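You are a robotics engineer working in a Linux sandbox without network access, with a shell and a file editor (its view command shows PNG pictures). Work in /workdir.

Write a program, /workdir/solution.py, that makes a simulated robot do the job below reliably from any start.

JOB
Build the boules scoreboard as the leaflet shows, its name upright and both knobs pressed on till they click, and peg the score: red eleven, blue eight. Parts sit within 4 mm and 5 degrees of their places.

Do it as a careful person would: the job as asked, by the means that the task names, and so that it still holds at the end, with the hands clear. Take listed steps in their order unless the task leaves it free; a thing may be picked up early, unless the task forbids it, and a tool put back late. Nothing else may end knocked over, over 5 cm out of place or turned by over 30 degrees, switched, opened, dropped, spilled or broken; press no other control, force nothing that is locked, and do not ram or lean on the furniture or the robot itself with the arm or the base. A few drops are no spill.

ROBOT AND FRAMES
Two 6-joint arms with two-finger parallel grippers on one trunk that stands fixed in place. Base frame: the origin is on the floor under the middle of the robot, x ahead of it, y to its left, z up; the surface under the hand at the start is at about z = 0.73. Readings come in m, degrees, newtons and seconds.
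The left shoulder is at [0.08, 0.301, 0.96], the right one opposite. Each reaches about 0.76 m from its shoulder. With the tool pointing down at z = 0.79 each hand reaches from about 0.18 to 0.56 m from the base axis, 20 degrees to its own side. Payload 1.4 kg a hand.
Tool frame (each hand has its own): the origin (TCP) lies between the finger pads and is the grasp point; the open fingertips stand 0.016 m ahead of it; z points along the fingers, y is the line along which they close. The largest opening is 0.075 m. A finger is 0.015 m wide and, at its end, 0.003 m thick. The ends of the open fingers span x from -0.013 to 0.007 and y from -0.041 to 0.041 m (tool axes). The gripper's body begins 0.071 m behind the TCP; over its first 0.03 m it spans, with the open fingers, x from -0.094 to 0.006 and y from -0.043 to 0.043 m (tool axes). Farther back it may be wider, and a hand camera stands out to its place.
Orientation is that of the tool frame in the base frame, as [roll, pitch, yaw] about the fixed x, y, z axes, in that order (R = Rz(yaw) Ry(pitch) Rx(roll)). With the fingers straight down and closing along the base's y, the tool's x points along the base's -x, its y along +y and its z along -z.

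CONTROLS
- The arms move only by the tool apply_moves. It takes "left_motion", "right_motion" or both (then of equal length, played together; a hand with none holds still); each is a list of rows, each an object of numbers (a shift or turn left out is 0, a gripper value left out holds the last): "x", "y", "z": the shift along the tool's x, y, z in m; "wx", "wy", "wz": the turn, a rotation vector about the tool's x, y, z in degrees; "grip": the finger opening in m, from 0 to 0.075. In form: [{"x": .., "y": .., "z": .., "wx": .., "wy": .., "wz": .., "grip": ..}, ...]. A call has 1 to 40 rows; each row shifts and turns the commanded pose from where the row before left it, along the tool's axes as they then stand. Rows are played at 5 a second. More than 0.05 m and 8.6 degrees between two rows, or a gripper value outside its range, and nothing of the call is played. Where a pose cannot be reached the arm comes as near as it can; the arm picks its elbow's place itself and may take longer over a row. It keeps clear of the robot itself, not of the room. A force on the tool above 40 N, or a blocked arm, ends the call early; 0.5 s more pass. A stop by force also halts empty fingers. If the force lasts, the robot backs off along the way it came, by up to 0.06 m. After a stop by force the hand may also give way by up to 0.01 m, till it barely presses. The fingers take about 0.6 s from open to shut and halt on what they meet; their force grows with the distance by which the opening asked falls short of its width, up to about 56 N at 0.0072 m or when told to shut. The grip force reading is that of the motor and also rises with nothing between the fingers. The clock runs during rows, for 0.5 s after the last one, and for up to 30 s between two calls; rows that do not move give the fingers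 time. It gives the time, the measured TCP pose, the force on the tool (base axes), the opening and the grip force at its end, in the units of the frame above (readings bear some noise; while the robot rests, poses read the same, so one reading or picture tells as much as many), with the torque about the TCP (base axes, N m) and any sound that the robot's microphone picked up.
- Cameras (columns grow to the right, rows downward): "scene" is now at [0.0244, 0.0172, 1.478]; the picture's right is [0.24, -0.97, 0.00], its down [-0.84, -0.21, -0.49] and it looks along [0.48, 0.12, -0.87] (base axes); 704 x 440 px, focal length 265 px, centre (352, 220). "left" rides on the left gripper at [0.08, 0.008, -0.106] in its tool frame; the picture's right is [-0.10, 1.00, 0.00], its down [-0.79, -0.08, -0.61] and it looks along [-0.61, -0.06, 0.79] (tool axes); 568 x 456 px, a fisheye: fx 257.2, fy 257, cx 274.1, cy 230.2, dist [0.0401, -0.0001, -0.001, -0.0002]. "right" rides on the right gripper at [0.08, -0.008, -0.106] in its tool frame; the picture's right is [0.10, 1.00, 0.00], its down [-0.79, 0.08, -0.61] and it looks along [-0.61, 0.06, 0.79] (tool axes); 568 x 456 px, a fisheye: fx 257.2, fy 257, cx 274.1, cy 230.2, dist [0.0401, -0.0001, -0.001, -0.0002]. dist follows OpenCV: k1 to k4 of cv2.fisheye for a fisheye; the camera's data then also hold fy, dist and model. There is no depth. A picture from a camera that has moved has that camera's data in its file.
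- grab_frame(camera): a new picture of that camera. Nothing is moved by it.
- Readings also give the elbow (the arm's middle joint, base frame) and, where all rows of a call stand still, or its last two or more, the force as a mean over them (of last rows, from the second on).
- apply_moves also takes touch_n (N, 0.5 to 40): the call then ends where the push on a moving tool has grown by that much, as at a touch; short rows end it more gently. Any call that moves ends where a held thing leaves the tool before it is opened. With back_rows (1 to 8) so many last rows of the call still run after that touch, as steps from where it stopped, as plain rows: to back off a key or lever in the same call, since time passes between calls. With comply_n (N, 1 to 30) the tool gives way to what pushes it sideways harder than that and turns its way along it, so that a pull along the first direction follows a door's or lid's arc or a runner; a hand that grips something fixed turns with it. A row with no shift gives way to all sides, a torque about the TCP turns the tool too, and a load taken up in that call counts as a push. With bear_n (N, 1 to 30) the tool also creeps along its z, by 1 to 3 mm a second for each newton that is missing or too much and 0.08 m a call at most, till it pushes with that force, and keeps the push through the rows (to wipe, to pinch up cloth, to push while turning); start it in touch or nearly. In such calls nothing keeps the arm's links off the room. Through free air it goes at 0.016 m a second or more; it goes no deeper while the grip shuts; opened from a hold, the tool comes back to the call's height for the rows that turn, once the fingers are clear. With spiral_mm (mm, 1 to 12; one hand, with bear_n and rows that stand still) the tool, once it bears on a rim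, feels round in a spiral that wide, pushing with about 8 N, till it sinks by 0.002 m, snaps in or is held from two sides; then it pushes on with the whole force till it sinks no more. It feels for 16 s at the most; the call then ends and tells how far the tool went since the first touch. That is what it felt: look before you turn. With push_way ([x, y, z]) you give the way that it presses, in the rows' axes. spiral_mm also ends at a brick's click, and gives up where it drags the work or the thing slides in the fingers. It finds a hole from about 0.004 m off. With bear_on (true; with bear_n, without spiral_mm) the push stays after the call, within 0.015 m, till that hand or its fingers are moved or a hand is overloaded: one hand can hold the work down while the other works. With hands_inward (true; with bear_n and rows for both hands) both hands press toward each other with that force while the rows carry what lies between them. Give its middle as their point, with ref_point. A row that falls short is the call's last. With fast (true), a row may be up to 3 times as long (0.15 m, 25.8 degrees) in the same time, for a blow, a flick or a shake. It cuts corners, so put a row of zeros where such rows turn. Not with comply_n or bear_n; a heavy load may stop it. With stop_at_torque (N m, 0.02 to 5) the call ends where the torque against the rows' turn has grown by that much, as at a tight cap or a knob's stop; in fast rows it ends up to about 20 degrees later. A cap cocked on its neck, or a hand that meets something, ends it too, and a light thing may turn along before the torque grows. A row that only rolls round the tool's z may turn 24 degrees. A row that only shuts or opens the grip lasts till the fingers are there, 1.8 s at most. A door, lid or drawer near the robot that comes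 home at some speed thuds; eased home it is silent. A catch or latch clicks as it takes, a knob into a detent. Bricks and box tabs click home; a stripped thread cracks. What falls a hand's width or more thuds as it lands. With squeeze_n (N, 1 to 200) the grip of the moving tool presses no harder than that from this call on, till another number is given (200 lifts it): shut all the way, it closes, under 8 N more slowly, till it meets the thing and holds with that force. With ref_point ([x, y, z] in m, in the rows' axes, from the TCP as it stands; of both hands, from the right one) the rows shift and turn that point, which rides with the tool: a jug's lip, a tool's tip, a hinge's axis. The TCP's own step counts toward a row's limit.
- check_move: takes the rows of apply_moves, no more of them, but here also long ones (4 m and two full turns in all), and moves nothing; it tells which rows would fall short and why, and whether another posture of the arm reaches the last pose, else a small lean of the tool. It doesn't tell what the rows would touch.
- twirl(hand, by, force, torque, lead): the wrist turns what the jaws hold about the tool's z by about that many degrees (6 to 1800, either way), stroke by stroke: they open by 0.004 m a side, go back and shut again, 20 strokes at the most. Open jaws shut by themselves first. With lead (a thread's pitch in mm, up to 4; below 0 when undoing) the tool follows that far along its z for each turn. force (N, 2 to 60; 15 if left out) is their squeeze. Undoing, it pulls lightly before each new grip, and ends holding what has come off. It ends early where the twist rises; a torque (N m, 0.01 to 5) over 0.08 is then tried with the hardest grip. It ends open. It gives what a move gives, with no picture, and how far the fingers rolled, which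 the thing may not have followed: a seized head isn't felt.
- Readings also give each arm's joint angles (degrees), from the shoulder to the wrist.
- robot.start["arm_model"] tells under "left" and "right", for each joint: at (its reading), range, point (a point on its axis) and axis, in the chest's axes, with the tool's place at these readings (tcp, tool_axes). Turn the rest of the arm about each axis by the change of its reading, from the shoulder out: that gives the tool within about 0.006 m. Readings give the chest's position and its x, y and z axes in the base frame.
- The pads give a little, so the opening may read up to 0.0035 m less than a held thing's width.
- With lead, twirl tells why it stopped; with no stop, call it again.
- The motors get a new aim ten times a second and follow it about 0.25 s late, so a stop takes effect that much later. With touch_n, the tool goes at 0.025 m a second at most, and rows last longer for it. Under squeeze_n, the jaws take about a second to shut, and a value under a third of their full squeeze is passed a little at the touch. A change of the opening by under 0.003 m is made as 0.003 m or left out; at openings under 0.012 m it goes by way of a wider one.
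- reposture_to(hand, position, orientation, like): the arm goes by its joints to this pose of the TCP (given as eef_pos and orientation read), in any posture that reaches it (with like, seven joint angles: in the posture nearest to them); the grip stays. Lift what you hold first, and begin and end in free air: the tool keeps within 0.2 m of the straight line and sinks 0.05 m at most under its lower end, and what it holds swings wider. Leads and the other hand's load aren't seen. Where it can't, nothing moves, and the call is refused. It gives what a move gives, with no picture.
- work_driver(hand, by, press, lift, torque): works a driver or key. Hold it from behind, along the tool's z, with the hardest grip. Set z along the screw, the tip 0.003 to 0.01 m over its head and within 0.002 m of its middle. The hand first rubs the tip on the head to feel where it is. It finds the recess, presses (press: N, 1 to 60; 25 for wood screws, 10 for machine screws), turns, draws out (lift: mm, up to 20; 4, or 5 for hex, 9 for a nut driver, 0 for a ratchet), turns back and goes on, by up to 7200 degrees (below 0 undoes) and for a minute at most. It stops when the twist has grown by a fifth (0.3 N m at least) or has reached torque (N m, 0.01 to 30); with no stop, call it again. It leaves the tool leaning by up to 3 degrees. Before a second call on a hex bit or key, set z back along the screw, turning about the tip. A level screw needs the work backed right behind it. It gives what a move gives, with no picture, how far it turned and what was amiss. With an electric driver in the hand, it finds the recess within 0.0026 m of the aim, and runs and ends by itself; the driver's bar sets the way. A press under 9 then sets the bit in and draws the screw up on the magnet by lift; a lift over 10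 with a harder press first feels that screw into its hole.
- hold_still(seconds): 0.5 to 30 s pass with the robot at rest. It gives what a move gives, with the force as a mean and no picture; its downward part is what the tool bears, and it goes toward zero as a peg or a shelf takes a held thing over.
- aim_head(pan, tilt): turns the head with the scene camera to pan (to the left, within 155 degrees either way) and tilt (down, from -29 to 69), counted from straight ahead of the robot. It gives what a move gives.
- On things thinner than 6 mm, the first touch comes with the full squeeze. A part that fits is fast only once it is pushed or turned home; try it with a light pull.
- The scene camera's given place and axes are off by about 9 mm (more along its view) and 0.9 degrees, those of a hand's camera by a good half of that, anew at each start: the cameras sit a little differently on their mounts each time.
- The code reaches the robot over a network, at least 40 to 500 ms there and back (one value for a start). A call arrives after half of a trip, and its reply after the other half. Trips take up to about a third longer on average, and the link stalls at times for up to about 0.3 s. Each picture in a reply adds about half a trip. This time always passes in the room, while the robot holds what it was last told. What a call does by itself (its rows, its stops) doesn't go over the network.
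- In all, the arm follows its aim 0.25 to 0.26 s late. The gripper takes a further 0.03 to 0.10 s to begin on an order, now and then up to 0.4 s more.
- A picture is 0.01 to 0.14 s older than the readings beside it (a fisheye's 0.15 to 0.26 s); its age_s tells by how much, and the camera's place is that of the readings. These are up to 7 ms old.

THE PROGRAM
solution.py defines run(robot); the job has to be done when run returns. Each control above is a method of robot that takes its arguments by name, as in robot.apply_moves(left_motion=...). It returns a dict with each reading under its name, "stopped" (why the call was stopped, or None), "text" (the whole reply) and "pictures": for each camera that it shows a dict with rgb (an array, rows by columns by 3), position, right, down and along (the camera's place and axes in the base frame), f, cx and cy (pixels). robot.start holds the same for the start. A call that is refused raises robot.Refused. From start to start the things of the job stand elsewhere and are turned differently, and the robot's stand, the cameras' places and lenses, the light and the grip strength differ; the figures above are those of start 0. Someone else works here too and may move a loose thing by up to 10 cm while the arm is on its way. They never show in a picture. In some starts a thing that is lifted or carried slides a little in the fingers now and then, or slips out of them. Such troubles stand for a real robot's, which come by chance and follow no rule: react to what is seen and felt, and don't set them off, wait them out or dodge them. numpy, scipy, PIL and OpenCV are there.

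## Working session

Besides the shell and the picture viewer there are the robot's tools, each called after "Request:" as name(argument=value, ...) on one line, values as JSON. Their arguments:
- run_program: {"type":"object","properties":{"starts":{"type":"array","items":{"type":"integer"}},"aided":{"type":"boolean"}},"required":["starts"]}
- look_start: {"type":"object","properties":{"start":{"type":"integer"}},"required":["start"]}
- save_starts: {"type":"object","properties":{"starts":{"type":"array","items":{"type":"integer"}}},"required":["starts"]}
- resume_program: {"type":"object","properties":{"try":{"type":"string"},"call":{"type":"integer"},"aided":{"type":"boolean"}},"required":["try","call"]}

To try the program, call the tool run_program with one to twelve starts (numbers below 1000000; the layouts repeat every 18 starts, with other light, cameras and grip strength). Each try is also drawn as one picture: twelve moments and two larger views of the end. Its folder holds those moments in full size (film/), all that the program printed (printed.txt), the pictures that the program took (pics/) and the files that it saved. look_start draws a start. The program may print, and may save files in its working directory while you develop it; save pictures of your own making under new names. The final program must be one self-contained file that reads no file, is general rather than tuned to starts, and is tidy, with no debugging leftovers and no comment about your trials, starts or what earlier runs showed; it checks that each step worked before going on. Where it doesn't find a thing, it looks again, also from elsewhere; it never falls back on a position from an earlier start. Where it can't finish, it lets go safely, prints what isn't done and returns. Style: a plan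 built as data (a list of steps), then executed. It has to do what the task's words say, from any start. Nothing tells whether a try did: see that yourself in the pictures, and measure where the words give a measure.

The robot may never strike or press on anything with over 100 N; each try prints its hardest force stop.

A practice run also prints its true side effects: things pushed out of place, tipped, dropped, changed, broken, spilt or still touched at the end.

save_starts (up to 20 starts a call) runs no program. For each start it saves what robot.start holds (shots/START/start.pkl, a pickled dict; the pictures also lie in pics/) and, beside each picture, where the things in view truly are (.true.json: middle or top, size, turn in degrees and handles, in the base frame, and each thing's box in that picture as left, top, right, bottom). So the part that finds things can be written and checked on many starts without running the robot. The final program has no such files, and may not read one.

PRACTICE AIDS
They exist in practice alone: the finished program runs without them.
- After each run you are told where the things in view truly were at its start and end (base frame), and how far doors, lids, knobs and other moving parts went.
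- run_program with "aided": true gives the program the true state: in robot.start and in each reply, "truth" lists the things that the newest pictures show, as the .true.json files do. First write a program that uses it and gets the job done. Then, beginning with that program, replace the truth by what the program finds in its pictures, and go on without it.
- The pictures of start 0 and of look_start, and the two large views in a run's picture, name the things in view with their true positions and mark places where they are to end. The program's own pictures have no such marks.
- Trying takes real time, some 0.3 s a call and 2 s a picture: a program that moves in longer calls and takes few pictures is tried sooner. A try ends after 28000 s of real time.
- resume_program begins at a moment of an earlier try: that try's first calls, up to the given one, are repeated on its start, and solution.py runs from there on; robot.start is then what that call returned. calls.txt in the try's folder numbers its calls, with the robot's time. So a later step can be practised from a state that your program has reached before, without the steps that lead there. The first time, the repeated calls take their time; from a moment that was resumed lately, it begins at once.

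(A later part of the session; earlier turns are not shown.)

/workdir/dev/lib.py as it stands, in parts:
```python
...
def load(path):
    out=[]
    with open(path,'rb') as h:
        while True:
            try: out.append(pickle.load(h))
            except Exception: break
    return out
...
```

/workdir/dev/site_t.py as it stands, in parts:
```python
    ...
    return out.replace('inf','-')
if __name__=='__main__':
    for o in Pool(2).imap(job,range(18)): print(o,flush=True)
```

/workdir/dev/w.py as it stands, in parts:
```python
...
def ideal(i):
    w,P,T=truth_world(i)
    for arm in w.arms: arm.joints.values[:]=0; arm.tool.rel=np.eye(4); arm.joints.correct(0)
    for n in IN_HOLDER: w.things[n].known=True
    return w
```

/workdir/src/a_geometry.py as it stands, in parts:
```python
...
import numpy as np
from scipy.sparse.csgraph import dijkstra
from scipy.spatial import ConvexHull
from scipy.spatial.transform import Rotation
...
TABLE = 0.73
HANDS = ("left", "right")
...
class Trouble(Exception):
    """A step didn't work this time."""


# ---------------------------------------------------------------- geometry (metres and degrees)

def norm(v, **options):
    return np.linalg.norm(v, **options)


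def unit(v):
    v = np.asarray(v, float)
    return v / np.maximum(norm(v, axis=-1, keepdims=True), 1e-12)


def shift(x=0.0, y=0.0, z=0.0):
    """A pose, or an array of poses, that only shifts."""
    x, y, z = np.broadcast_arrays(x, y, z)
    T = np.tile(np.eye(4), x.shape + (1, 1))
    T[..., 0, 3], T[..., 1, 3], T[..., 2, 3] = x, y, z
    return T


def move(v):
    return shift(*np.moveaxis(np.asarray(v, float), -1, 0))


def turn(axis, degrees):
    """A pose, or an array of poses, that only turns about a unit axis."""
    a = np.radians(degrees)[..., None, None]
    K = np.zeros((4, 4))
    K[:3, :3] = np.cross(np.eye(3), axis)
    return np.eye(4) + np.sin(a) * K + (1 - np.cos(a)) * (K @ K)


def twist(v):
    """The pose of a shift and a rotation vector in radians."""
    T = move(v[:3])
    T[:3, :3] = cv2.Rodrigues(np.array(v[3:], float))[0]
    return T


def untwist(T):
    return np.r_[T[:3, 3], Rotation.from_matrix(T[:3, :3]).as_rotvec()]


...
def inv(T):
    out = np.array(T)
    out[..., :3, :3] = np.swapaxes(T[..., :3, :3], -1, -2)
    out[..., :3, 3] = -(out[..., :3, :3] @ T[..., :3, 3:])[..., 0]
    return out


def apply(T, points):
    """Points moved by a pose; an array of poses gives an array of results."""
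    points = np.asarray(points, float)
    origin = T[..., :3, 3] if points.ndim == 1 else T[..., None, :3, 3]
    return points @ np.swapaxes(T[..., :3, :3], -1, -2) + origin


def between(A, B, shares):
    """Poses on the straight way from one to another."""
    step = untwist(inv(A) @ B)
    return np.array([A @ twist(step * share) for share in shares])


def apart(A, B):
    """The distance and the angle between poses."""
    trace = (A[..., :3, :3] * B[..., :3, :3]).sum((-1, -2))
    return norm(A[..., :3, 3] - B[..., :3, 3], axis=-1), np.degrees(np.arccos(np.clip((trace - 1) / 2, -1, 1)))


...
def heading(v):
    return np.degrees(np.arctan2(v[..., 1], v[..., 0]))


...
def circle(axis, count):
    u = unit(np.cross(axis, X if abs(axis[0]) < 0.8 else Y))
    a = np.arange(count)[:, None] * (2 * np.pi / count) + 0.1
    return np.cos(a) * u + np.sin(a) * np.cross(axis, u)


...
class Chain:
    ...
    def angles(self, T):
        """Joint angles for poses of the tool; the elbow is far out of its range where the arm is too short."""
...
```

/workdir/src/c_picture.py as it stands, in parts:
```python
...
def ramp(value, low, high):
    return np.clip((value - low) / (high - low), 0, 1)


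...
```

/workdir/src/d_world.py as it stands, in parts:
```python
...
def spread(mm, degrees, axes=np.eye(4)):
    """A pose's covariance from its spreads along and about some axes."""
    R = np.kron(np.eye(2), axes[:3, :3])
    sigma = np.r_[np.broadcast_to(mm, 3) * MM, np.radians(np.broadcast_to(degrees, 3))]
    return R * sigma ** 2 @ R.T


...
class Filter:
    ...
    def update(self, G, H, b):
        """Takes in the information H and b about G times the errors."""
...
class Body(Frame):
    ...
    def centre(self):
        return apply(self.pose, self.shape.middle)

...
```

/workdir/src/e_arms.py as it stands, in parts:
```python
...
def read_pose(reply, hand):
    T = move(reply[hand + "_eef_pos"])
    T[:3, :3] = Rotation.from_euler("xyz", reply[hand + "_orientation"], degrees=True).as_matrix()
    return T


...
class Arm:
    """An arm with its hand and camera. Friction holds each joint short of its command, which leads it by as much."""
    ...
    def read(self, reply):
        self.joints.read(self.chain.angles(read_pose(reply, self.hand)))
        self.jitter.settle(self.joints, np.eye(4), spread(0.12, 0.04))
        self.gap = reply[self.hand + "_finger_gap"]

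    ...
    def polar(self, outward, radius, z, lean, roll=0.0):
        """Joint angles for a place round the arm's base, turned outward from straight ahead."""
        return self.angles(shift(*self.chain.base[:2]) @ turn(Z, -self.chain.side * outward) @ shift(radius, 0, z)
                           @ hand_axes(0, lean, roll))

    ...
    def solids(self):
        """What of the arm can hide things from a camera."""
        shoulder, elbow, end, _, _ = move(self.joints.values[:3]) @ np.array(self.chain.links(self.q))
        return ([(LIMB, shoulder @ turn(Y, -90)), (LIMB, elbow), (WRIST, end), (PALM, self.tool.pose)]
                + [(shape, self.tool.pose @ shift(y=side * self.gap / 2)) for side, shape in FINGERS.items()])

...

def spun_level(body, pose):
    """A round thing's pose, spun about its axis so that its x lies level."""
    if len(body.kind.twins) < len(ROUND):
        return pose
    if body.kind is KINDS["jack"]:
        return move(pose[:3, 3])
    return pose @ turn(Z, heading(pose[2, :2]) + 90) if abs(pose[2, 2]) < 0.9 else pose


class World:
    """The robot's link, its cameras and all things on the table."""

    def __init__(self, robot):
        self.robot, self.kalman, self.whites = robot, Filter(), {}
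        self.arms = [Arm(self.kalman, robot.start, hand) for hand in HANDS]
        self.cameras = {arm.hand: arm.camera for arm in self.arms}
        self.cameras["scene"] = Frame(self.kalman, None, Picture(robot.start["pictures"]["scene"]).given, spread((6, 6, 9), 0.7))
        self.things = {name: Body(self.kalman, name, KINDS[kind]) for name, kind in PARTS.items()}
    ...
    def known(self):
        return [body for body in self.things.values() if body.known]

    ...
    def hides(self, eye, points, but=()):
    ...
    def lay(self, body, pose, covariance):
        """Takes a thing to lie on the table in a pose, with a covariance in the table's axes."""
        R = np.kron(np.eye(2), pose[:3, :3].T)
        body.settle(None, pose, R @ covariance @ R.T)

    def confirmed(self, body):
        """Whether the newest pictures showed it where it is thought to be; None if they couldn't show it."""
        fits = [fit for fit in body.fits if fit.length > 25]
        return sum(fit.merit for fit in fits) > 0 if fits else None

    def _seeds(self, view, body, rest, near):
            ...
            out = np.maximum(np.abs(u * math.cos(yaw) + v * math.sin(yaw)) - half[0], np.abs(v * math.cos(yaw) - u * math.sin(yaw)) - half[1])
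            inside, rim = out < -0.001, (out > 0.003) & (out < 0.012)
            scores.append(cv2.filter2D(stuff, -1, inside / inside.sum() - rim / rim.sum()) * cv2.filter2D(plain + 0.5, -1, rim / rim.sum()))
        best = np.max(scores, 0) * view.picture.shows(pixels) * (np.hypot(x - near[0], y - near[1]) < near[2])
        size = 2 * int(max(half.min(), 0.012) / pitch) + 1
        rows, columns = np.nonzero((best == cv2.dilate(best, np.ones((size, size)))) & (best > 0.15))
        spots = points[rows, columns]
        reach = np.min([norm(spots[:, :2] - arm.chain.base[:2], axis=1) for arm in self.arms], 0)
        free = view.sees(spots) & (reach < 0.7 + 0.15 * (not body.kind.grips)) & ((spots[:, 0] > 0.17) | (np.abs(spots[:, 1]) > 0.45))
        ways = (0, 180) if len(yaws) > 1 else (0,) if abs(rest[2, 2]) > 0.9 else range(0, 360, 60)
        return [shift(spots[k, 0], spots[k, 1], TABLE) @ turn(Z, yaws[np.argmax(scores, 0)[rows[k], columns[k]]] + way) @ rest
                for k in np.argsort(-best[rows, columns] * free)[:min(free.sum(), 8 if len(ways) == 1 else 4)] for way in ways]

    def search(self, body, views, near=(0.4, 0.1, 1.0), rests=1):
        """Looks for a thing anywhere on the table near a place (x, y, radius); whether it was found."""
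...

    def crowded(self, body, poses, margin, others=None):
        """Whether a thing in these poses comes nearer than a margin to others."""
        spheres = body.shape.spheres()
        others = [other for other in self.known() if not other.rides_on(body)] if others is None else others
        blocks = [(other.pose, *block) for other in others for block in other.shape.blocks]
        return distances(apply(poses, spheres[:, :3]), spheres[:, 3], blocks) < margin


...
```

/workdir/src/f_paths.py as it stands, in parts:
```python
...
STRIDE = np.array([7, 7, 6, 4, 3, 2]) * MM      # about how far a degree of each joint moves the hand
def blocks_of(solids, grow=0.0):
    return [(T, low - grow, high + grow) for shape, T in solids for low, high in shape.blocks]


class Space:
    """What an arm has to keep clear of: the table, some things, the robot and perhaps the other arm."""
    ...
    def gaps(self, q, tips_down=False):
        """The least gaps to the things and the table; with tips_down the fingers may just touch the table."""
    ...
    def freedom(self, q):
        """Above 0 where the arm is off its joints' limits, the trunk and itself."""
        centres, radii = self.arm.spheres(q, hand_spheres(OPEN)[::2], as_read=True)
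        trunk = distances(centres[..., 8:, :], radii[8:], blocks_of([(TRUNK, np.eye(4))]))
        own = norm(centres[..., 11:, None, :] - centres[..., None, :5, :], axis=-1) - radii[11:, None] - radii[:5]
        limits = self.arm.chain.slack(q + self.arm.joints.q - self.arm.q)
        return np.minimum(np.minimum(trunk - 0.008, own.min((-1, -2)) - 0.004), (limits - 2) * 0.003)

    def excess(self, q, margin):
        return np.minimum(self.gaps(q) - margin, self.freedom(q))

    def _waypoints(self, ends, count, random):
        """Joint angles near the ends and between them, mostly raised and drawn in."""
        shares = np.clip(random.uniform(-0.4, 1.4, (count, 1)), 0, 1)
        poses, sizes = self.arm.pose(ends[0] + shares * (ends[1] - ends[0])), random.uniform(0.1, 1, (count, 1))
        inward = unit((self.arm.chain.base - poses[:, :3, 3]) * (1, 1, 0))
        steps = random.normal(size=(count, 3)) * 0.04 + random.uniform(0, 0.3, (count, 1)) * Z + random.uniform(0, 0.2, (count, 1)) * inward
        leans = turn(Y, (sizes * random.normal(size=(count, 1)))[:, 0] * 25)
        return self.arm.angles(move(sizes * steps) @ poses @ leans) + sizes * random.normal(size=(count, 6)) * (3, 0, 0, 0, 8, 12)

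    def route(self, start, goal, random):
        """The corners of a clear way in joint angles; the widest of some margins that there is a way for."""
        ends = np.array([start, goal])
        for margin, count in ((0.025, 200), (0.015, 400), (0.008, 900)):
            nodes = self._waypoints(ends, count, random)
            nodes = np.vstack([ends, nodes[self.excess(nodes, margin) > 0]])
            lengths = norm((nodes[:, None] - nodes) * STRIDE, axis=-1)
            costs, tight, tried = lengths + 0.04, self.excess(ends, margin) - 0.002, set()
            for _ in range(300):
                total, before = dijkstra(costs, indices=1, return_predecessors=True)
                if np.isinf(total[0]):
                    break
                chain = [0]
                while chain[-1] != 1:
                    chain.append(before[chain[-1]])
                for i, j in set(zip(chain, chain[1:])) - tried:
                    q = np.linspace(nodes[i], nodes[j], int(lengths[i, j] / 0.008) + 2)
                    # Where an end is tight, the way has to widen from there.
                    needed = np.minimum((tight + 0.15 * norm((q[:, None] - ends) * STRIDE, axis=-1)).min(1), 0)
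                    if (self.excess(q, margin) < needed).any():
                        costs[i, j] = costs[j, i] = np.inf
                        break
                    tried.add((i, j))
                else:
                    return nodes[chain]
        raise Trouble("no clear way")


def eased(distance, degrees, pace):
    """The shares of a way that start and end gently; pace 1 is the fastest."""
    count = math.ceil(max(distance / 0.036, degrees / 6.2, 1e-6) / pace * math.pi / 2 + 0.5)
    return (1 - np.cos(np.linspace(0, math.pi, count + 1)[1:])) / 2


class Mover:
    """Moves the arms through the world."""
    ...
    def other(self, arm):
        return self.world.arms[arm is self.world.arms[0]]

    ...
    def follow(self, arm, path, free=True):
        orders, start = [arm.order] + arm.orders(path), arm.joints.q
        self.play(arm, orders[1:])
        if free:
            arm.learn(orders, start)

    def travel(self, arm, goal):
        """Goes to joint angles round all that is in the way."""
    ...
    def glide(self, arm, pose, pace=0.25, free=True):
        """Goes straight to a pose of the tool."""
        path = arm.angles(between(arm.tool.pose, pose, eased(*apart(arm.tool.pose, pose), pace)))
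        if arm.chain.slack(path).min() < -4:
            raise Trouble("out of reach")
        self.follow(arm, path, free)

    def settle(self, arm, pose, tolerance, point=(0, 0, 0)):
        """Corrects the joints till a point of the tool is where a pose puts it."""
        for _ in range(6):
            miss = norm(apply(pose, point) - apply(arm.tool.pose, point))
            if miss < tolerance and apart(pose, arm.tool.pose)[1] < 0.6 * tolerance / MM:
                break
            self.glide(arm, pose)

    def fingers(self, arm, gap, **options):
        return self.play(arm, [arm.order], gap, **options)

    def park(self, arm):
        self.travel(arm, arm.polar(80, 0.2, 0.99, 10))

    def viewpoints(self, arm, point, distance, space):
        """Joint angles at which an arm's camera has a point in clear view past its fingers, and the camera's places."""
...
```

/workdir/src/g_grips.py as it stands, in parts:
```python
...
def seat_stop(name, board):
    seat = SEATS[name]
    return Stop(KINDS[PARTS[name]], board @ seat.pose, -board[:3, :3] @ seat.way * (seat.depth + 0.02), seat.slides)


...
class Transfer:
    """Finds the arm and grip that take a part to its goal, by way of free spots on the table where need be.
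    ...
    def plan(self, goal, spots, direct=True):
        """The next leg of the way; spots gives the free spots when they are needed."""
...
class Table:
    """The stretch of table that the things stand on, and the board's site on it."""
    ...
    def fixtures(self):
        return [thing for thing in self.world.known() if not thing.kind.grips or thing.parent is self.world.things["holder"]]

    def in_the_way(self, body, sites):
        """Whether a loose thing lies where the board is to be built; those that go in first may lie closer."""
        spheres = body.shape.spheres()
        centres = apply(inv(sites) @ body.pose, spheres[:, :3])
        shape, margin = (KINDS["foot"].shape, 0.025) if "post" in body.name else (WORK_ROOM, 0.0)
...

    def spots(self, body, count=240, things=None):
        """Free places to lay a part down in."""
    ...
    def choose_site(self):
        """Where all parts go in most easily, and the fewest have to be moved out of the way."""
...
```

```bash
cd /workdir; cat > src/h_job.py <<'E'


# ---------------------------------------------------------------- the job

class Job(Mover):
    """The steps that the plan is made of."""

    def __init__(self, robot):
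        super().__init__(World(robot))
        self.things, self.table = self.world.things, None

    # ------------------------------------------------------------ finding things

    def look(self, *cameras):
        """New pictures; loose things that aren't where they were are sought in them."""
        views = self.world.look(*cameras)
        for body in self.world.known():
            if body.parent is None and self.world.confirmed(body) is False:
                self.world.seek(body, views)
        return views

    def survey(self):
        """Looks over the table with the arms out of the way, then from the hands till all things are found."""
        world = self.world
        for arm in world.arms:
            self.travel(arm, arm.polar(-arm.chain.side * heading(arm.tool.pose[:3, 3] - arm.chain.base), 0.2, 0.99, 10))
            self.park(arm)
        rounds = [None, (35, 5), (-5, -30), (70, 35), (-35, 5), (15, -15)]
        for k, outwards in enumerate(rounds):
            for arm, outward in zip(world.arms, outwards or ()):
                self.travel(arm, arm.polar(outward, 0.28, 1.02, 28, 20 * (-1) ** k))
            views = self.look(*HANDS) if outwards else self.look("scene")
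            for name, body in self.things.items():
                if not body.known and name not in IN_HOLDER:
                    world.search(body, views)
            missing = [name for name, body in self.things.items() if not body.known]
            if k >= 2 and not missing:
                break
        else:
            raise Trouble("can't find: " + ", ".join(missing))
        self.table = Table(world, self.random)
        self.table.choose_site()

    def observe(self, arm, point, others, avoid=()):
        """Brings an arm's camera to see a point from across the other camera's line of sight."""
        space = self.space(arm)
        space.blocks += blocks_of(avoid, 0.005)
        q, eyes = self.viewpoints(arm, point, 0.19, space)
        sights = unit(point - eyes)
        scores = (norm(np.cross(sights, unit(point - others)), axis=1) + 0.3) * ramp(-sights[:, 2], -0.3, 0.35) / norm(point - eyes, axis=1)
        scores *= ramp(-sights[:, 2], 1.4, 0.7)
        probes = point + 0.012 * circle(Z, 8) + 0.003 * Z
        best = np.argsort(-scores)[:40]
        scores = [scores[k] * (0.1 + np.mean(~self.world.hides(eyes[k], probes, [self.other(arm).load]))) for k in best]
        for k in best[np.argsort(scores)[::-1][:3]]:
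            try:
                return self.travel(arm, q[k])
            except NoWay:
                continue

    # ------------------------------------------------------------ taking and leaving

    def take(self, body, leg):
        arm, grip, planned = leg.arm, leg.twin @ leg.grip.pose, body.pose
        self.park(self.other(arm))
        self.fingers(arm, min(leg.grip.width + 2 * body.kind.spare, OPEN))
        self.travel(arm, arm.angles(planned @ grip @ shift(z=-STANDOFF)))
        for back in (0.028, 0.018):
            self.look(arm.hand)
            distance, degrees = apart(body.pose @ grip, planned @ grip)
            if not body.known or distance > 0.02 or degrees > 12:
                raise Trouble(body.name + " has moved")
            self.settle(arm, body.pose @ grip @ shift(z=-back), 0.001)
        self.glide(arm, body.pose @ grip)
        self.settle(arm, body.pose @ grip, 0.001)
        self.fingers(arm, 0.0, squeeze_n=body.kind.squeeze)
        if not -0.005 < arm.gap - leg.grip.width < 0.003:
            self.fingers(arm, min(leg.grip.width + 2 * body.kind.spare, OPEN))
            self.glide(arm, arm.tool.pose @ shift(z=-STANDOFF))
            raise Trouble("missed " + body.name)
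        # The pads centre the thing and square it up.
        slip = untwist(inv(body.pose @ grip) @ arm.tool.pose) * (1, 0, 1, 0, 1, 0)
        held = leg.grip.pose @ twist(slip)
        body.settle(arm.tool, inv(held), spread((1.5, 0.4, 1.5), (1, 2, 1), held) + spread(0.2, 0.1))
        arm.load = body
        self.glide(arm, shift(z=LIFT) @ arm.tool.pose)
        self.check_load(arm, self.look(arm.hand))

    def check_load(self, arm, views):
        if arm.gap < min(grip.width for grip in arm.load.kind.grips) / 3:
            raise Trouble(arm.load.name + " slipped out")

    def release(self, arm, parent, covariance):
        """Opens the fingers and draws them back; the thing then rides on a parent, or lies on the table."""
        body, pose = arm.load, arm.load.pose
        self.fingers(arm, min(arm.gap + 2 * body.kind.spare, OPEN))
        arm.load = None
        if parent:
            body.settle(parent, inv(parent.pose) @ pose, covariance)
        else:
            self.world.lay(body, at_rest(body, pose), covariance)
        self.glide(arm, arm.tool.pose @ shift(z=-STANDOFF))

    def put(self, arm, pose):
        """Lays the held thing down on the table."""
        body = arm.load
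        self.travel(arm, arm.angles(shift(z=LIFT) @ pose @ inv(body.rel)))
        self.check_load(arm, self.look(arm.hand))
        self.settle(arm, shift(z=0.004) @ pose @ inv(body.rel), 0.002)
        self.glide(arm, shift(z=-0.002) @ pose @ inv(body.rel), 0.1, free=False)
        self.release(arm, None, spread((2, 2, 0.2), (0.1, 0.1, 2)))
        self.look(arm.hand)

    # ------------------------------------------------------------ putting together

    def seat_pose(self, name):
        """Where a part belongs, going by the parts that it goes into."""
        if name == "foot":
            return self.table.site
        poses = [self.things[base].pose @ inv(SEATS[base].pose) @ SEATS[name].pose for base in SEATS[name].bases]
        return between(poses[0], poses[-1], [0.5])[0]

    def insert(self, arm, name, twin, slide):
        body, seat, watcher = arm.load, SEATS[name], self.other(arm)
        way = self.things["foot"].pose[:3, :3] @ seat.way

        def aim(out):
            return move(-way * out) @ self.seat_pose(name) @ twin @ inv(body.rel)

        self.travel(arm, arm.angles(aim(seat.depth + 0.02)))
        mouth = self.seat_pose(name)[:3, 3] - way * MOUTHS[PARTS[name]]
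        swept = [(shape, move(way * deeper) @ T) for shape, T in arm.solids() for deeper in (0.02, seat.depth + 0.02)]
        self.observe(watcher, mouth, arm.camera.pose[:3, 3], swept)
        for out in (0.008, 0.003, 0.003):
            self.check_load(arm, self.look(*HANDS))
            tip = apply(inv(aim(seat.depth)), mouth)
            self.settle(arm, aim(seat.depth + out), 0.0003, tip)
        self.enter(arm, name, aim, way, slide)
        self.release(arm, self.things[seat.bases[0]], spread(1.5, 1.5))
        self.look(*HANDS)

    def enter(self, arm, name, aim, way, slide):
        seat = SEATS[name]
        self.glide(arm, aim(seat.depth - 0.004), 0.04, free=False)
        self.look(*HANDS)
        self.glide(arm, aim(slide - 0.002), 0.1, free=False)
        self.look(*HANDS)

    def bring(self, name, aside=False):
        """Takes a part to its place, or only out of the way."""
        body = self.things[name]
        for _ in range(8):
            goal = seat_stop(name, self.table.site if name == "foot" or aside else self.seat_pose(name) @ inv(SEATS[name].pose))
            if body.parent is None:
                self.world.lay(body, at_rest(body, body.pose), spread((2, 2, 0.2), (0.1, 0.1, 2)))
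            leg = Transfer(self.world.arms, body, self.world.known()).plan(goal, lambda: self.table.spots(body), not aside)
            if leg.arm.load is not body:
                self.take(body, leg)
            elif leg.stop is goal and name != "foot":
                return self.insert(leg.arm, name, goal.twins[leg.choice], goal.slides[leg.choice])
            else:
                self.put(leg.arm, leg.stop.poses[leg.choice])
                if aside or leg.stop is goal:
                    return
        raise Trouble("too many regrasps")

    def clear_site(self):
        for body in self.world.known():
            if body not in self.table.fixtures() and body.name != "foot" and self.table.in_the_way(body, self.table.site):
                self.bring(body.name, aside=True)


MOUTHS = {"red": 0, "blue": 0, "slate": 0.165, "bar": 0.034, "knob": 0.01, "jack": -0.01, "chalk": 0.016, "peg": 0}
E
python - <<'E'
p='/workdir/src/a_geometry.py'; s=open(p).read()
s=s.replace('''    """A step didn't work this time."""
''','''    """A step didn't work this time."""


class NoWay(Trouble):
    """No clear way was found, and nothing has moved."""
''')
open(p,'w').write(s)
p='/workdir/src/f_paths.py'; s=open(p).read()
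s=s.replace('raise Trouble("no clear way")','raise NoWay("no clear way")')
open(p,'w').write(s)
p='/workdir/src/e_arms.py'; s=open(p).read()
a=s.index('def spun_level('); b=s.index('class World:')
s=s[:a]+'''def at_rest(body, pose):
    """The nearest pose in which a thing lies on the table; a round thing is spun about its axis to suit."""
    if body.kind is KINDS["jack"]:
        pose = move(pose[:3, 3])
    elif body.kind.twins is ROUND and abs(pose[2, 2]) < 0.9:
        pose = pose @ turn(Z, heading(pose[2, :2]) + 90)
    rest = max(body.kind.rests, key=lambda rest: rest[2, :3] @ pose[2, :3])
    R = (pose @ inv(rest))[:3, :3]
    return shift(*apply(pose, body.shape.middle)[:2], TABLE) @ turn(Z, heading(R[:2, 0] + (R[1, 1], -R[0, 1]))) @ rest


'''+s[b:]
s=s.replace('''    def crowded(self''','''    def seek(self, body, views):
        """Looks for a thing round its last place, which it keeps if it isn't found."""
        family = [member for member in self.family(body) if member.known]
        found = self.search(body, views, (*body.centre[:2], 0.16), len(body.kind.rests))
        for member in family:
            member.known = True
        return found

    def crowded(self''')
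s=s.replace("(reach < 0.7 + 0.15 * (not body.kind.grips))","(reach < 0.7 + 0.2 * (not body.kind.grips))")
open(p,'w').write(s)
E
cat > dev/trace.py <<'E'


# ---- development only
import pickle, time, traceback, sys
np.set_printoptions(precision=2, suppress=True, linewidth=200)

class Logged:
    def __init__(self, robot):
        self._r, self._f = robot, open('log.pkl', 'wb')
        self.start, self.Refused, self.n, self.pics, self.clock, self.truth = robot.start, robot.Refused, 0, 0, 0.0, {}
        pickle.dump(('start', {}, robot.start), self._f)
    def note(self, *a):
        pickle.dump(('note', a, None), self._f); self._f.flush()
    def __getattr__(self, name):
        def call(**kw):
            self.n += 1
            try:
                r = getattr(self._r, name)(**kw)
            except self.Refused as e:
                pickle.dump((name, kw, {'refused': str(e)}), self._f); say('REFUSED', e)
                raise
            s = dict(r); self.clock = r.get('clock', self.clock)
            s['pictures'] = {c: dict(p, rgb=cv2.imencode('.png', np.asarray(p['rgb']))[1]) for c, p in r.get('pictures', {}).items()}
            if name != 'grab_frame': s.pop('truth', None)
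            else:
                th = r.get('truth') or []
                self.truth[kw['camera']] = th['things'] if isinstance(th, dict) else th
            pickle.dump((name, kw, s), self._f); self._f.flush()
            odd = [k + ': ' + str(v) for k, v in r.items() if not k.startswith(('left_', 'right_', 'chest', 'head')) and k not in ('text', 'pictures', 'truth', 'clock', 'stopped')]
            if name != 'grab_frame' and (odd or r['stopped']): say('REPLY', r['stopped'], odd)
            return r
        return call

LOG, DEPTH, TRACE, T0 = None, 0, None, time.time()
def say(*a):
    global TRACE
    TRACE = TRACE or open('trace.txt', 'w')
    print('%4d %4.0f %4.0f' % (LOG.n, LOG.clock, time.time() - T0), ' ' * DEPTH, *a, file=TRACE, flush=True)

def brief(a):
    if isinstance(a, Body): return a.name
    if isinstance(a, Arm): return a.hand
    if isinstance(a, Leg): return '%s grip %s z%s' % (a.arm.hand, (a.grip.pose[:3, 3] * 1e3).round(), a.grip.pose[:3, 2].round(2))
    if isinstance(a, (str, float, int, bool)): return str(a)
    return ''

def traced(cls, name, after=None):
    f = getattr(cls, name)
    def g(self, *a, **k):
        global DEPTH
        if after is None: say(name, *[brief(x) for x in a], *['%s=%s' % (n, brief(v)) for n, v in k.items()])
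        DEPTH += 1; n0 = LOG.n
        try:
            r = f(self, *a, **k)
        except Trouble as e:
            say('!', name, repr(e)); raise
        finally:
            DEPTH -= 1
        if after: after(self, r, LOG.n - n0, *a, **k)
        return r
    setattr(cls, name, g)

def snapshot(w):
    return dict(things={n: (b.pose, b.known, getattr(b.parent, 'name', None) if isinstance(b.parent, Body) else 'hand' if b.parent else None) for n, b in w.things.items()},
                cameras={n: c.pose for n, c in w.cameras.items()}, tools={a.hand: a.tool.pose for a in w.arms}, q={a.hand: a.q for a in w.arms})

def off_seat(job, body):
    if body.name not in SEATS or body.name == 'foot' or not job.table: return ''
    S = job.seat_pose(body.name); F = job.things['foot'].pose[:3, :3]
    if norm(S[:3, 3] - body.pose[:3, 3]) > 0.22: return ''
    P = min((body.pose @ t for t in body.kind.twins), key=lambda P: apart(P, S)[1])
    return '%s off %s rot %s' % (body.name, F.T @ (P[:3, 3] - S[:3, 3]) * 1e3, np.degrees(F.T @ untwist(P @ inv(S))[3:]))

def after_look(job, views, n, *cams):
    w = job.world; LOG.note('look', cams, snapshot(w))
    short = lambda n: n[0] + n.split()[-1][:3] if ' ' in n else n[:4]
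    say('look', ','.join(cams), ' '.join('%s %s' % (short(b.name), '/'.join('%.0f' % (100 * f.quality) + ('!' if f.surprise > 20 else '') for f in b.fits)) for b in w.known() if b.fits),
        *[off_seat(job, a.load) for a in w.arms if a.load])

def after_settle(job, r, n, arm, pose, tolerance, point=(0, 0, 0)):
    say('settle', n, 'miss', (apply(arm.tool.pose, point) - apply(pose, point)) * 1e3, 'deg %.2f' % apart(pose, arm.tool.pose)[1])

def after_glide(job, r, n, arm, pose, pace=0.25, free=True):
    if not free or VERBOSE: say('glide miss', (arm.tool.pose[:3, 3] - pose[:3, 3]) * 1e3, 'deg %.2f' % apart(pose, arm.tool.pose)[1], 'lead', arm.order - arm.joints.q)

def after_fingers(job, r, n, arm, gap, **k):
    say('fingers %.1f -> %.1f force %.0f' % (gap * 1e3, arm.gap * 1e3, r[arm.hand + '_gripper_force']))

def after_search(w, r, n, body, *a, **k):
    say('search', body.name, r, body.centre[:2] * 1e3 if r else '')

VERBOSE = False
def install():
    for n in ('survey', 'take', 'put', 'insert', 'enter', 'bring', 'release', 'observe', 'clear_site', 'recover', 'press', 'brace', 'verify'):
        if hasattr(Job, n): traced(Job, n)
    traced(Job, 'look', after_look); traced(Job, 'settle', after_settle); traced(Job, 'glide', after_glide); traced(Job, 'fingers', after_fingers)
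    traced(World, 'search', after_search)
    traced(Table, 'choose_site', lambda t, r, n: say('site', t.site[:2, 3], heading(t.site[:3, 0])))

def run(robot):
    global LOG
    LOG = Logged(robot); install()
    try:
        experiment(LOG)
    except Exception:
        say(traceback.format_exc()); print(traceback.format_exc()[-300:])
E
cat > dev/x1.py <<'E'

def experiment(robot):
    job = Job(robot)
    job.survey(); job.clear_site()
    for n in ('foot', 'red post', 'blue post', 'slate', 'name bar'):
        job.bring(n)
E
cat > dev/build.sh <<'E'
#!/bin/bash
cd /workdir
if [ -n "$1" ]; then cat src/[a-z]_*.py dev/trace.py dev/$1.py > solution.py; else cat src/[a-z]_*.py > solution.py; fi
python -c "import solution" && rm -rf __pycache__
E
chmod +x dev/build.sh; dev/build.sh x1
cat > dev/fake.py <<'E'
"""A kinematic stand-in: perfect arms, no pictures. Tests the planning."""
from w import *
import traceback
class FakeRobot:
    class Refused(Exception): pass
    def __init__(s,start):
        s.start=start; s.cmd={h:read_pose(start,h) for h in HANDS}; s.gap={h:OPEN for h in HANDS}; s.width=0; s.t=0
    def reply(s):
        r={'stopped':None,'text':'','clock':s.t}
        for h in HANDS:
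            r[h+'_eef_pos']=s.cmd[h][:3,3]; r[h+'_orientation']=Rotation.from_matrix(s.cmd[h][:3,:3]).as_euler('xyz',degrees=True); r[h+'_finger_gap']=s.gap[h]; r[h+'_gripper_force']=0; r[h+'_force']=np.zeros(3)
        return r
    def apply_moves(s,**k):
        for h in HANDS:
            for row in k.get(h+'_motion',[]):
                v=[row.get(n,0) for n in ('x','y','z','wx','wy','wz')]
                assert norm(v[:3])<=0.05 and norm(v[3:])<=8.6, v
                s.cmd[h]=s.cmd[h]@twist(np.r_[v[:3],np.radians(v[3:])]); s.t+=0.2
                if 'grip' in row: s.gap[h]=row['grip'] or s.width
        s.t+=0.5
        return s.reply()
    def hold_still(s,seconds): s.t+=seconds; return s.reply()
def fake_job(i,jog=None):
    w=ideal(i); r=FakeRobot(w.robot.start); w.robot=r; Arm.FRICTION=np.zeros(6)
    job=Job.__new__(Job); Mover.__init__(job,w); job.things=w.things; job.table=None; job.log=[]; job.__dict__.update(getattr(Job,'FRESH',{}))
    for a in w.arms: a.leads[:]=0; a.read(r.reply())
    if not w.things['leaflet'].known: w.things['leaflet'].rel=shift(0.7,0.25,.73)@turn(Z,-90)@shift(y=-.096); w.things['leaflet'].known=True
    def look(*c): r.t+=1; job.looks+=len(c); return []
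    job.looks=0; job.look=look
    take=job.take
    def take2(body,leg): r.width=leg.grip.width; job.log.append(body.name[0]+body.name.split()[-1][:2]+':'+leg.arm.hand[0]); return take(body,leg)
    job.take=take2
    return job
def go(i):
    job=fake_job(i); w=job.world; t0=time.time(); out=''
    try:
        for a in w.arms:
            job.follow(a,np.linspace(a.q,a.polar(-a.chain.side*heading(a.tool.pose[:3,3]-a.chain.base),0.2,0.99,10),20)); job.park(a)
        job.table=Table(w,job.random); job.table.choose_site(); S=job.table.site; out+='(%.2f %.2f) %.0f %.0fs '%(*S[:2,3],heading(S[:3,0]),time.time()-t0)
        job.clear_site()
        for n in SEATS: job.bring(n)
    except Trouble as e: out+=' FAIL %r in %s '%(e,[f.name for f in traceback.extract_tb(e.__traceback__)][1:])
    return '%d: %s n=%d %s | robot %.0fs pics %d cpu %.0fs'%(i,out,len(job.log),' '.join(job.log),w.robot.t,job.looks,time.time()-t0)
if __name__=='__main__':
    from multiprocessing import Pool
    for o in Pool(2).imap(go,[int(a) for a in sys.argv[1:]] or range(18)): print(o,flush=True)
E
cd dev; python fake.py 2 6 9 12
```

```text
2: (0.48 0.20) -130 53s  FAIL NoWay('no clear way') in ['bring', 'take2', 'take', 'park', 'travel', 'route']  n=10 ffo:l rpo:l rpo:l bpo:l ssl:r nba:l fkn:l skn:l jja:r cch:l | robot 514s pics 115 cpu 92s
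6: (0.42 0.05) -130 53s  FAIL NoWay('no clear way') in ['bring', 'insert', 'travel', 'route']  n=3 ffo:l rpo:l bpo:l | robot 133s pics 23 cpu 75s
9: (0.42 -0.05) -140 56s  FAIL NoWay('no clear way') in ['bring', 'take2', 'take', 'travel', 'route']  n=6 ffo:r rpo:l bpo:l ssl:r nba:r fkn:r | robot 313s pics 65 cpu 77s
12: (0.48 0.20) -60 49s  FAIL NoWay('no clear way') in ['bring', 'take2', 'take', 'travel', 'route']  n=3 ffo:l rpo:l bpo:l | robot 115s pics 20 cpu 68s
```

```bash
cd /workdir/dev; python - <<'E'
import re
s=open('fake.py').read()
s=s.replace("job.table=Table(w,job.random); job.table.choose_site();","job.table=Table(w,job.random); site(job,i);")
s=s.replace("def go(i):",'''def site(job,i):
    f='/tmp/site%d.pkl'%i
    if os.path.exists(f) and not os.environ.get('SITE'): job.table.site=pickle.load(open(f,'rb'))
    else: job.table.choose_site(); pickle.dump(job.table.site,open(f,'wb'))
    job.random=job.table.random=np.random.default_rng(2)
_route=Space.route
def route(s,a,b,r):
    try: return _route(s,a,b,r)
    except NoWay:
        E=np.array([a,b]); print('noway',s.arm.hand,E.round(),s.arm.pose(E)[:,:3,3],'gaps',s.gaps(E),'free',s.freedom(E)); pickle.dump((s,a,b),open('/tmp/noway_%s.pkl'%os.getpid(),'wb')) if 0 else 0; raise
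Space.route=route
def go(i):''')
open('fake.py','w').write(s)
E
python fake.py 2 6 9 12
```

```text
2: (0.48 0.20) -130 53s  FAIL NoWay('no clear way') in ['bring', 'insert', 'travel', 'route', 'route']  n=9 ffo:l rpo:l rpo:l bpo:l ssl:r nba:l fkn:l skn:l jja:r | robot 464s pics 103 cpu 85s
6: (0.42 0.05) -130 53s  FAIL NoWay('no clear way') in ['bring', 'take2', 'take', 'park', 'travel', 'route', 'route']  n=9 ffo:l rpo:l bpo:l ssl:r nba:r fkn:r skn:l jja:r cch:l | robot 471s pics 110 cpu 92s
noway right [[ 59.  38. 122. -33. 123.  22.]
 [-80. -15. 115.  71.  90.   0.]] [[ 0.373   0.07    0.796 ]
 [ 0.0946 -0.497   0.99  ]] gaps [0.026 0.05 ] free [0.0354 0.03  ]
noway left [[ 30.  24. 152. -57. 147.  24.]
 [-11.  51.  82.  66.  94. -12.]] [[0.4237 0.2391 0.8423]
 [0.3746 0.3844 0.7888]] gaps [0.0206 0.0279] free [0.042 0.042]
noway right [[ 12.  57.  60.  63.  90.  10.]
 [ 59.  73.  48.   6. 123.  22.]] [[ 0.494  -0.2019  0.805 ]
 [ 0.4696  0.2335  0.7995]] gaps [0.0277 0.0119] free [0.042 0.042]
noway right [[ -8.  50.  73.  57.  90.  21.]
 [ 48.  33. 130. -37. 122.  21.]] [[ 0.4783 -0.3392  0.805 ]
 [ 0.4155 -0.0151  0.7995]] gaps [0.0277 0.0118] free [0.042 0.042]
9: (0.42 -0.05) -140 59s  FAIL NoWay('no clear way') in ['bring', 'insert', 'travel', 'route', 'route']  n=8 ffo:r rpo:l bpo:l ssl:r nba:r fkn:r skn:r jja:r | robot 444s pics 98 cpu 94s
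12: (0.48 0.20) -60 47s  FAIL NoWay('no clear way') in ['bring', 'take2', 'take', 'travel', 'route', 'route']  n=3 ffo:l rpo:l bpo:l | robot 116s pics 20 cpu 62s
```

```bash
cd /workdir; python - <<'E'
p='src/f_paths.py'; s=open(p).read()
a=s.index('    def _waypoints('); b=s.index('def eased(')
s=s[:a]+'''    def _waypoints(self, ends, count, random):
        """Joint angles near the ends and between them: some with the hand shifted, some with the arm drawn in."""
        q = ends[0] + np.clip(random.uniform(-0.4, 1.4, (count, 1)), 0, 1) * (ends[1] - ends[0])
        sizes, normal, uniform = random.uniform(0.05, 1, (count, 1)), random.normal, random.uniform
        steps = normal(size=(count, 3)) * 0.05 + uniform(0, 0.25, (count, 1)) * Z
        shifted = self.arm.angles(move(sizes * steps) @ self.arm.pose(q) @ move(-sizes * uniform(0, 0.15, (count, 1)) * Z))
        tucked = np.c_[q[:, 0], uniform(-30, 10, count), uniform(70, 120, count), uniform(20, 70, count), q[:, 4] * 0 + 90, q[:, 5]]
        return np.vstack([shifted, q + sizes * (tucked - q)]) + np.tile(sizes, (2, 1)) * normal(size=(2 * count, 6)) * (5, 3, 3, 8, 10, 12)

    def route(self, start, goal, random):
        """The corners of a clear way in joint angles, with the widest of some margins that there is a way for."""
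        ends = np.array([start, goal])

        def clear(a, b):
            q = np.linspace(a, b, int(norm((b - a) * STRIDE) / 0.008) + 2)
            # Where an end is tight, the way has to widen from there.
            needed = self.excess(ends, margin) - 0.002 + 0.15 * norm((q[:, None] - ends) * STRIDE, axis=-1)
            return (self.excess(q, margin) > np.minimum(needed.min(1), 0)).all()

        for margin, count in ((0.025, 150), (0.015, 250), (0.008, 400)):
            if clear(start, goal):
                return ends
            nodes = self._waypoints(ends, count, random)
            nodes = np.vstack([ends, nodes[self.excess(nodes, margin) > 0]])
            lengths = norm((nodes[:, None] - nodes) * STRIDE, axis=-1)
            costs, tried = lengths + 8 * lengths ** 2 + 0.02, set()
            for _ in range(120):
                totals, onward = dijkstra(costs, indices=1, return_predecessors=True)
                if np.isinf(totals[0]):
                    break
                chain = [0]
                while chain[-1] != 1:
                    chain.append(onward[chain[-1]])
                edges = set(zip(chain, chain[1:]))
                blocked = [edge for edge in edges - tried if not clear(*nodes[list(edge)])]
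                tried |= edges
                for i, j in blocked:
                    costs[i, j] = costs[j, i] = np.inf
                if not blocked:
                    way = [0]
                    while way[-1] != 1:
                        rest = chain[chain.index(way[-1]) + 1:]
                        way.append(next((k for k in rest[:0:-1] if clear(nodes[way[-1]], nodes[k])), rest[0]))
                    return nodes[way]
        raise NoWay("no clear way")


'''+s[b:]
s=s.replace("q[:, 4] * 0 + 90","np.full(count, 90)")
open(p,'w').write(s)
E
cd dev; python fake.py 2 6 9 12
```

```text
2: (0.48 0.20) -130 0s  FAIL NoWay('no clear way') in ['bring', 'insert', 'travel', 'route', 'route']  n=9 ffo:l rpo:l rpo:l bpo:l ssl:r nba:l fkn:l skn:l jja:r | robot 471s pics 103 cpu 18s
6: (0.42 0.05) -130 0s  n=13 ffo:l rpo:l bpo:l ssl:r nba:r fkn:r skn:l jja:r cch:l fpe:l fpe:l spe:r spe:l | robot 749s pics 165 cpu 39s
9: (0.42 -0.05) -140 0s  FAIL NoWay('no clear way') in ['bring', 'take2', 'take', 'travel', 'route', 'route']  n=9 ffo:r rpo:l bpo:l ssl:r nba:r fkn:r skn:r jja:r cch:r | robot 497s pics 110 cpu 20s
12: (0.48 0.20) -60 0s  n=13 ffo:l rpo:l bpo:l ssl:l nba:l fkn:l skn:l jja:r cch:r fpe:l fpe:r spe:r spe:r | robot 681s pics 165 cpu 27s
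```

```bash
cd /workdir/dev; sed -i "s/'free',s.freedom(E));.*raise/'free',s.freedom(E),flush=True); globals().update(NW=(s,a,b)); raise/" fake.py; python - <<'E'
import fake
from fake import *
for i in (2,9):
    print(go(i)); s,a,b=fake.NW
    q=np.linspace(a,b,20); print((s.gaps(q)*1e3).round(),(s.freedom(q)*1e3).round())
    n=s._waypoints(np.array([a,b]),400,np.random.default_rng(0)); ok=s.excess(n,0.008)>0; print(ok[:400].mean(),ok[400:].mean())
    for e in (a,b): print(np.sort(norm((n[ok]-e)*STRIDE,axis=1))[:10])
E
```

```text
noway right [[ 12.  57.  60.  63.  90.  10.]
 [ 59.  73.  48.   6. 123.  22.]] [[ 0.494  -0.2019  0.805 ]
 [ 0.4696  0.2335  0.7995]] gaps [0.0277 0.0118] free [0.042 0.042]
2: (0.48 0.20) -130 0s  FAIL NoWay('no clear way') in ['bring', 'insert', 'travel', 'route', 'route']  n=9 ffo:l rpo:l rpo:l bpo:l ssl:r nba:l fkn:l skn:l jja:r | robot 471s pics 103 cpu 18s
[ 28.  10.   2.   7.  11.  13.  16.  19.  18.  18.  18.  19.   4. -21. -40. -45. -31. -30. -10.  12.] [42. 42. 42. 42. 42. 42. 42. 42. 42. 42. 42. 42. 42. 42. 42. 42. 42. 42. 42. 42.]
0.5275 0.92
[0.0117 0.0139 0.0158 0.0238 0.0245 0.0305 0.0308 0.0323 0.0337 0.035 ]
[0.0207 0.0287 0.0348 0.0408 0.0415 0.0435 0.0439 0.0464 0.0526 0.055 ]
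noway right [[ 52.  30. 137. -39. 126.  25.]
 [  1.  20. 140. -30.  90.   0.]] [[ 0.3772 -0.0219  0.796 ]
 [ 0.467  -0.2926  0.8115]] gaps [0.0246 0.0229] free [0.0327 0.042 ]
9: (0.42 -0.05) -140 0s  FAIL NoWay('no clear way') in ['bring', 'take2', 'take', 'travel', 'route', 'route']  n=9 ffo:r rpo:l bpo:l ssl:r nba:r fkn:r skn:r jja:r cch:r | robot 497s pics 110 cpu 20s
[ 25.  16.   1. -14. -30. -37. -33. -34. -35. -30. -18.  -3.  12.  27.  43.  41.  29.  21.  17.  23.] [33. 40. 42. 42. 42. 42. 42. 42. 42. 42. 42. 42. 42. 42. 42. 42. 42. 42. 42. 42.]
0.71 0.8575
[0.0099 0.0216 0.0246 0.0249 0.0271 0.0289 0.0297 0.0352 0.0415 0.0463]
[0.0212 0.026  0.0262 0.0321 0.0322 0.0346 0.0412 0.048  0.0507 0.0541]
```

```bash
cd /workdir; python - <<'E'
p='src/f_paths.py'; s=open(p).read()
a=s.index('    def route('); b=s.index('def eased(')
s=s[:a]+'''    def route(self, start, goal, random):
        """The corners of a clear way in joint angles, with the widest of some margins that there is a way for."""
        ends = np.array([start, goal])

        def length(*way):
            return norm(np.diff(way, axis=0) * STRIDE, axis=1).sum() + 0.05 * len(way)

        def clear(a, b):
            q = np.linspace(a, b, int(norm((b - a) * STRIDE) / 0.008) + 2)
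            # Where an end is tight, the way has to widen from there.
            needed = (tight + 0.15 * norm((q[:, None] - ends) * STRIDE, axis=-1)).min(1)
            return (self.excess(q, margin) > np.minimum(needed, 0)).all()

        def cut(way):
            far = next((k for k in range(len(way) - 1, 1, -1) if clear(way[0], way[k])), 1)
            return way if len(way) < 3 else way[:1] + cut(way[far:])

        for margin, count in ((0.025, 50), (0.015, 80), (0.008, 250)):
            tight = self.excess(ends, margin) - 0.002
            if clear(start, goal):
                return ends
            nodes, trees, found = self._waypoints(ends, count, random), ([[start]], [[goal]]), []
            for node in random.permutation(nodes[self.excess(nodes, margin) > 0]):
                ways = [next((way + [node] for way in sorted(tree, key=lambda way: length(way[-1], node))[:2] if clear(way[-1], node)), None)
                        for tree in trees]
                if all(ways):
                    found.append(cut(ways[0] + ways[1][-2::-1]))
                    if len(found) == 5:
                        break
                else:
                    for tree, way in zip(trees, ways):
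                        tree += [way] if way else []
            if found:
                return min(found, key=lambda way: length(*way))
        raise NoWay("no clear way")


'''+s[b:]
open(p,'w').write(s)
p='src/a_geometry.py'; s=open(p).read()
s=s.replace("from scipy.sparse.csgraph import dijkstra\n","")
open(p,'w').write(s)
E
cd dev; python fake.py 2 6 9 12; cd ..; dev/build.sh x1
```

```text
2: (0.48 0.20) -130 0s  n=13 ffo:l rpo:l rpo:l bpo:l ssl:r nba:l fkn:l skn:l jja:r cch:l fpe:l fpe:l spe:l | robot 764s pics 165 cpu 34s
6: (0.42 0.05) -130 0s  n=13 ffo:l rpo:l bpo:l ssl:r nba:r fkn:r skn:l jja:r cch:l fpe:l fpe:l spe:r spe:l | robot 767s pics 165 cpu 40s
9: (0.42 -0.05) -140 0s  n=13 ffo:r rpo:l bpo:l ssl:r nba:r fkn:r skn:r jja:r cch:r fpe:l fpe:l spe:l spe:l | robot 768s pics 165 cpu 37s
12: (0.48 0.20) -60 0s  n=13 ffo:l rpo:l bpo:l ssl:l nba:l fkn:l skn:l jja:r cch:r fpe:r fpe:l spe:r spe:r | robot 720s pics 165 cpu 29s
```

Request:
run_program(starts=[6,12], aided=true)

```text
start 6: the program ran to its end; ended at 593 s after 280 calls; force stops 0; side effects: score header is still touched; picture: runs/009_start6/film.png
truly, at the start (base frame, m): scoreboard foot middle [0.419, 0.119, 0.745], turned 139.0 degrees; red score post middle [0.336, 0.374, 0.739], turned -98.0 degrees; score peg middle [0.25, -0.105, 0.737], turned -76.0 degrees; blue score post middle [0.379, 0.285, 0.739], turned -90.0 degrees; score peg middle [0.211, -0.156, 0.737], turned -127.0 degrees; slate middle [0.516, -0.145, 0.816], turned -107.0 degrees; chalk stick middle [0.49, -0.228, 0.766], turned -107.0 degrees; jack ball middle [0.474, -0.279, 0.767], turned -107.0 degrees; name bar middle [0.347, -0.158, 0.742], turned -65.0 degrees; ball knob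 middle [0.509, -0.352, 0.747], turned -132.0 degrees; ball knob middle [0.198, 0.162, 0.747], turned 0.0 degrees; scoreboard leaflet middle [0.672, 0.183, 0.863], turned -91.0 degrees; slate holder middle [0.5, -0.197, 0.743], turned -107.0 degrees
truly, at the end (base frame, m): scoreboard foot middle [0.41, 0.037, 0.745], turned -125.0 degrees; red score post middle [0.464, 0.076, 0.846], turned -125.0 degrees; score peg middle [0.25, -0.105, 0.737], turned -76.0 degrees; blue score post middle [0.392, -0.026, 0.846], turned -125.0 degrees; score peg middle [0.211, -0.156, 0.737], turned -127.0 degrees; slate middle [0.389, 0.123, 0.752], turned 145.0 degrees; chalk stick middle [0.477, -0.227, 0.766], turned -106.0 degrees; jack ball middle [0.462, -0.279, 0.767], turned -106.0 degrees; name bar middle [0.335, -0.159, 0.76], turned -64.0 degrees; ball knob middle [0.509, -0.352, 0.747], turned -132.0 degrees; ball knob middle [0.198, 0.162, 0.747], turned 0.0 degrees; slate holder middle [0.486, -0.197, 0.743], turned -106.0 degrees
ot aside)
  File "solution.py", line 1441, in plan
    column, best = self._detour(start, stops, tables, direct)
                   ~~~~~~~~~~~~^^^^^^^^^^^^^^^^^^^^^^^^^^^^^^
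  File "solution.py", line 1459, in _detour
    raise Trouble("no grip leads there")
<run_path>.Trouble: no grip leads there

start 12: the program ran to its end; ended at 465 s after 241 calls; force stops 0; side effects: score slate is still touched; score slate does not stay where it was left; picture: runs/009_start12/film.png
truly, at the start (base frame, m): scoreboard foot middle [0.426, 0.209, 0.745], turned -70.0 degrees; red score post middle [0.367, 0.489, 0.739], turned -79.0 degrees; score peg middle [0.268, 0.044, 0.737], turned -104.0 degrees; blue score post middle [0.4, 0.384, 0.739], turned -91.0 degrees; score peg middle [0.336, -0.093, 0.737], turned -64.0 degrees; slate middle [0.52, -0.077, 0.816], turned -83.0 degrees; chalk stick middle [0.53, -0.163, 0.766], turned -83.0 degrees; jack ball middle [0.537, -0.217, 0.767], turned -83.0 degrees; name bar middle [0.264, 0.173, 0.742], turned 89.0 degrees; ball knob middle [0.393, -0.029, 0.747], turned 151.0 degrees; ball knob middle [0.399, -0.126, 0.747], turned 101.0 degrees; slate holder middle [0.526, -0.131, 0.743], turned -83.0 degrees
truly, at the end (base frame, m): scoreboard foot middle [0.476, 0.195, 0.748], turned -60.0 degrees; red score post middle [0.471, 0.264, 0.848], turned -60.0 degrees; score peg middle [0.268, 0.044, 0.737], turned -104.0 degrees; blue score post middle [0.533, 0.156, 0.848], turned -60.0 degrees; score peg middle [0.336, -0.093, 0.737], turned -64.0 degrees; slate middle [0.576, 0.25, 0.952], turned -56.0 degrees; chalk stick middle [0.524, -0.159, 0.766], turned -82.0 degrees; jack ball middle [0.531, -0.213, 0.767], turned -82.0 degrees; name bar middle [0.264, 0.173, 0.742], turned 89.0 degrees; ball knob middle [0.393, -0.029, 0.747], turned 151.0 degrees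; ball knob middle [0.399, -0.126, 0.747], turned 101.0 degrees; scoreboard leaflet middle [0.685, 0.287, 0.863], turned -78.0 degrees; slate holder middle [0.519, -0.128, 0.743], turned -82.0 degrees
^^^^^^^^^^^^^^^
  File "solution.py", line 1271, in follow
    self.play(arm, orders[1:])
    ~~~~~~~~~^^^^^^^^^^^^^^^^^
  File "solution.py", line 1266, in play
    raise Trouble(why)
<run_path>.Trouble: stopped in row 23 (left hand): the arm was blocked; the commanded pose is now the measured one
```

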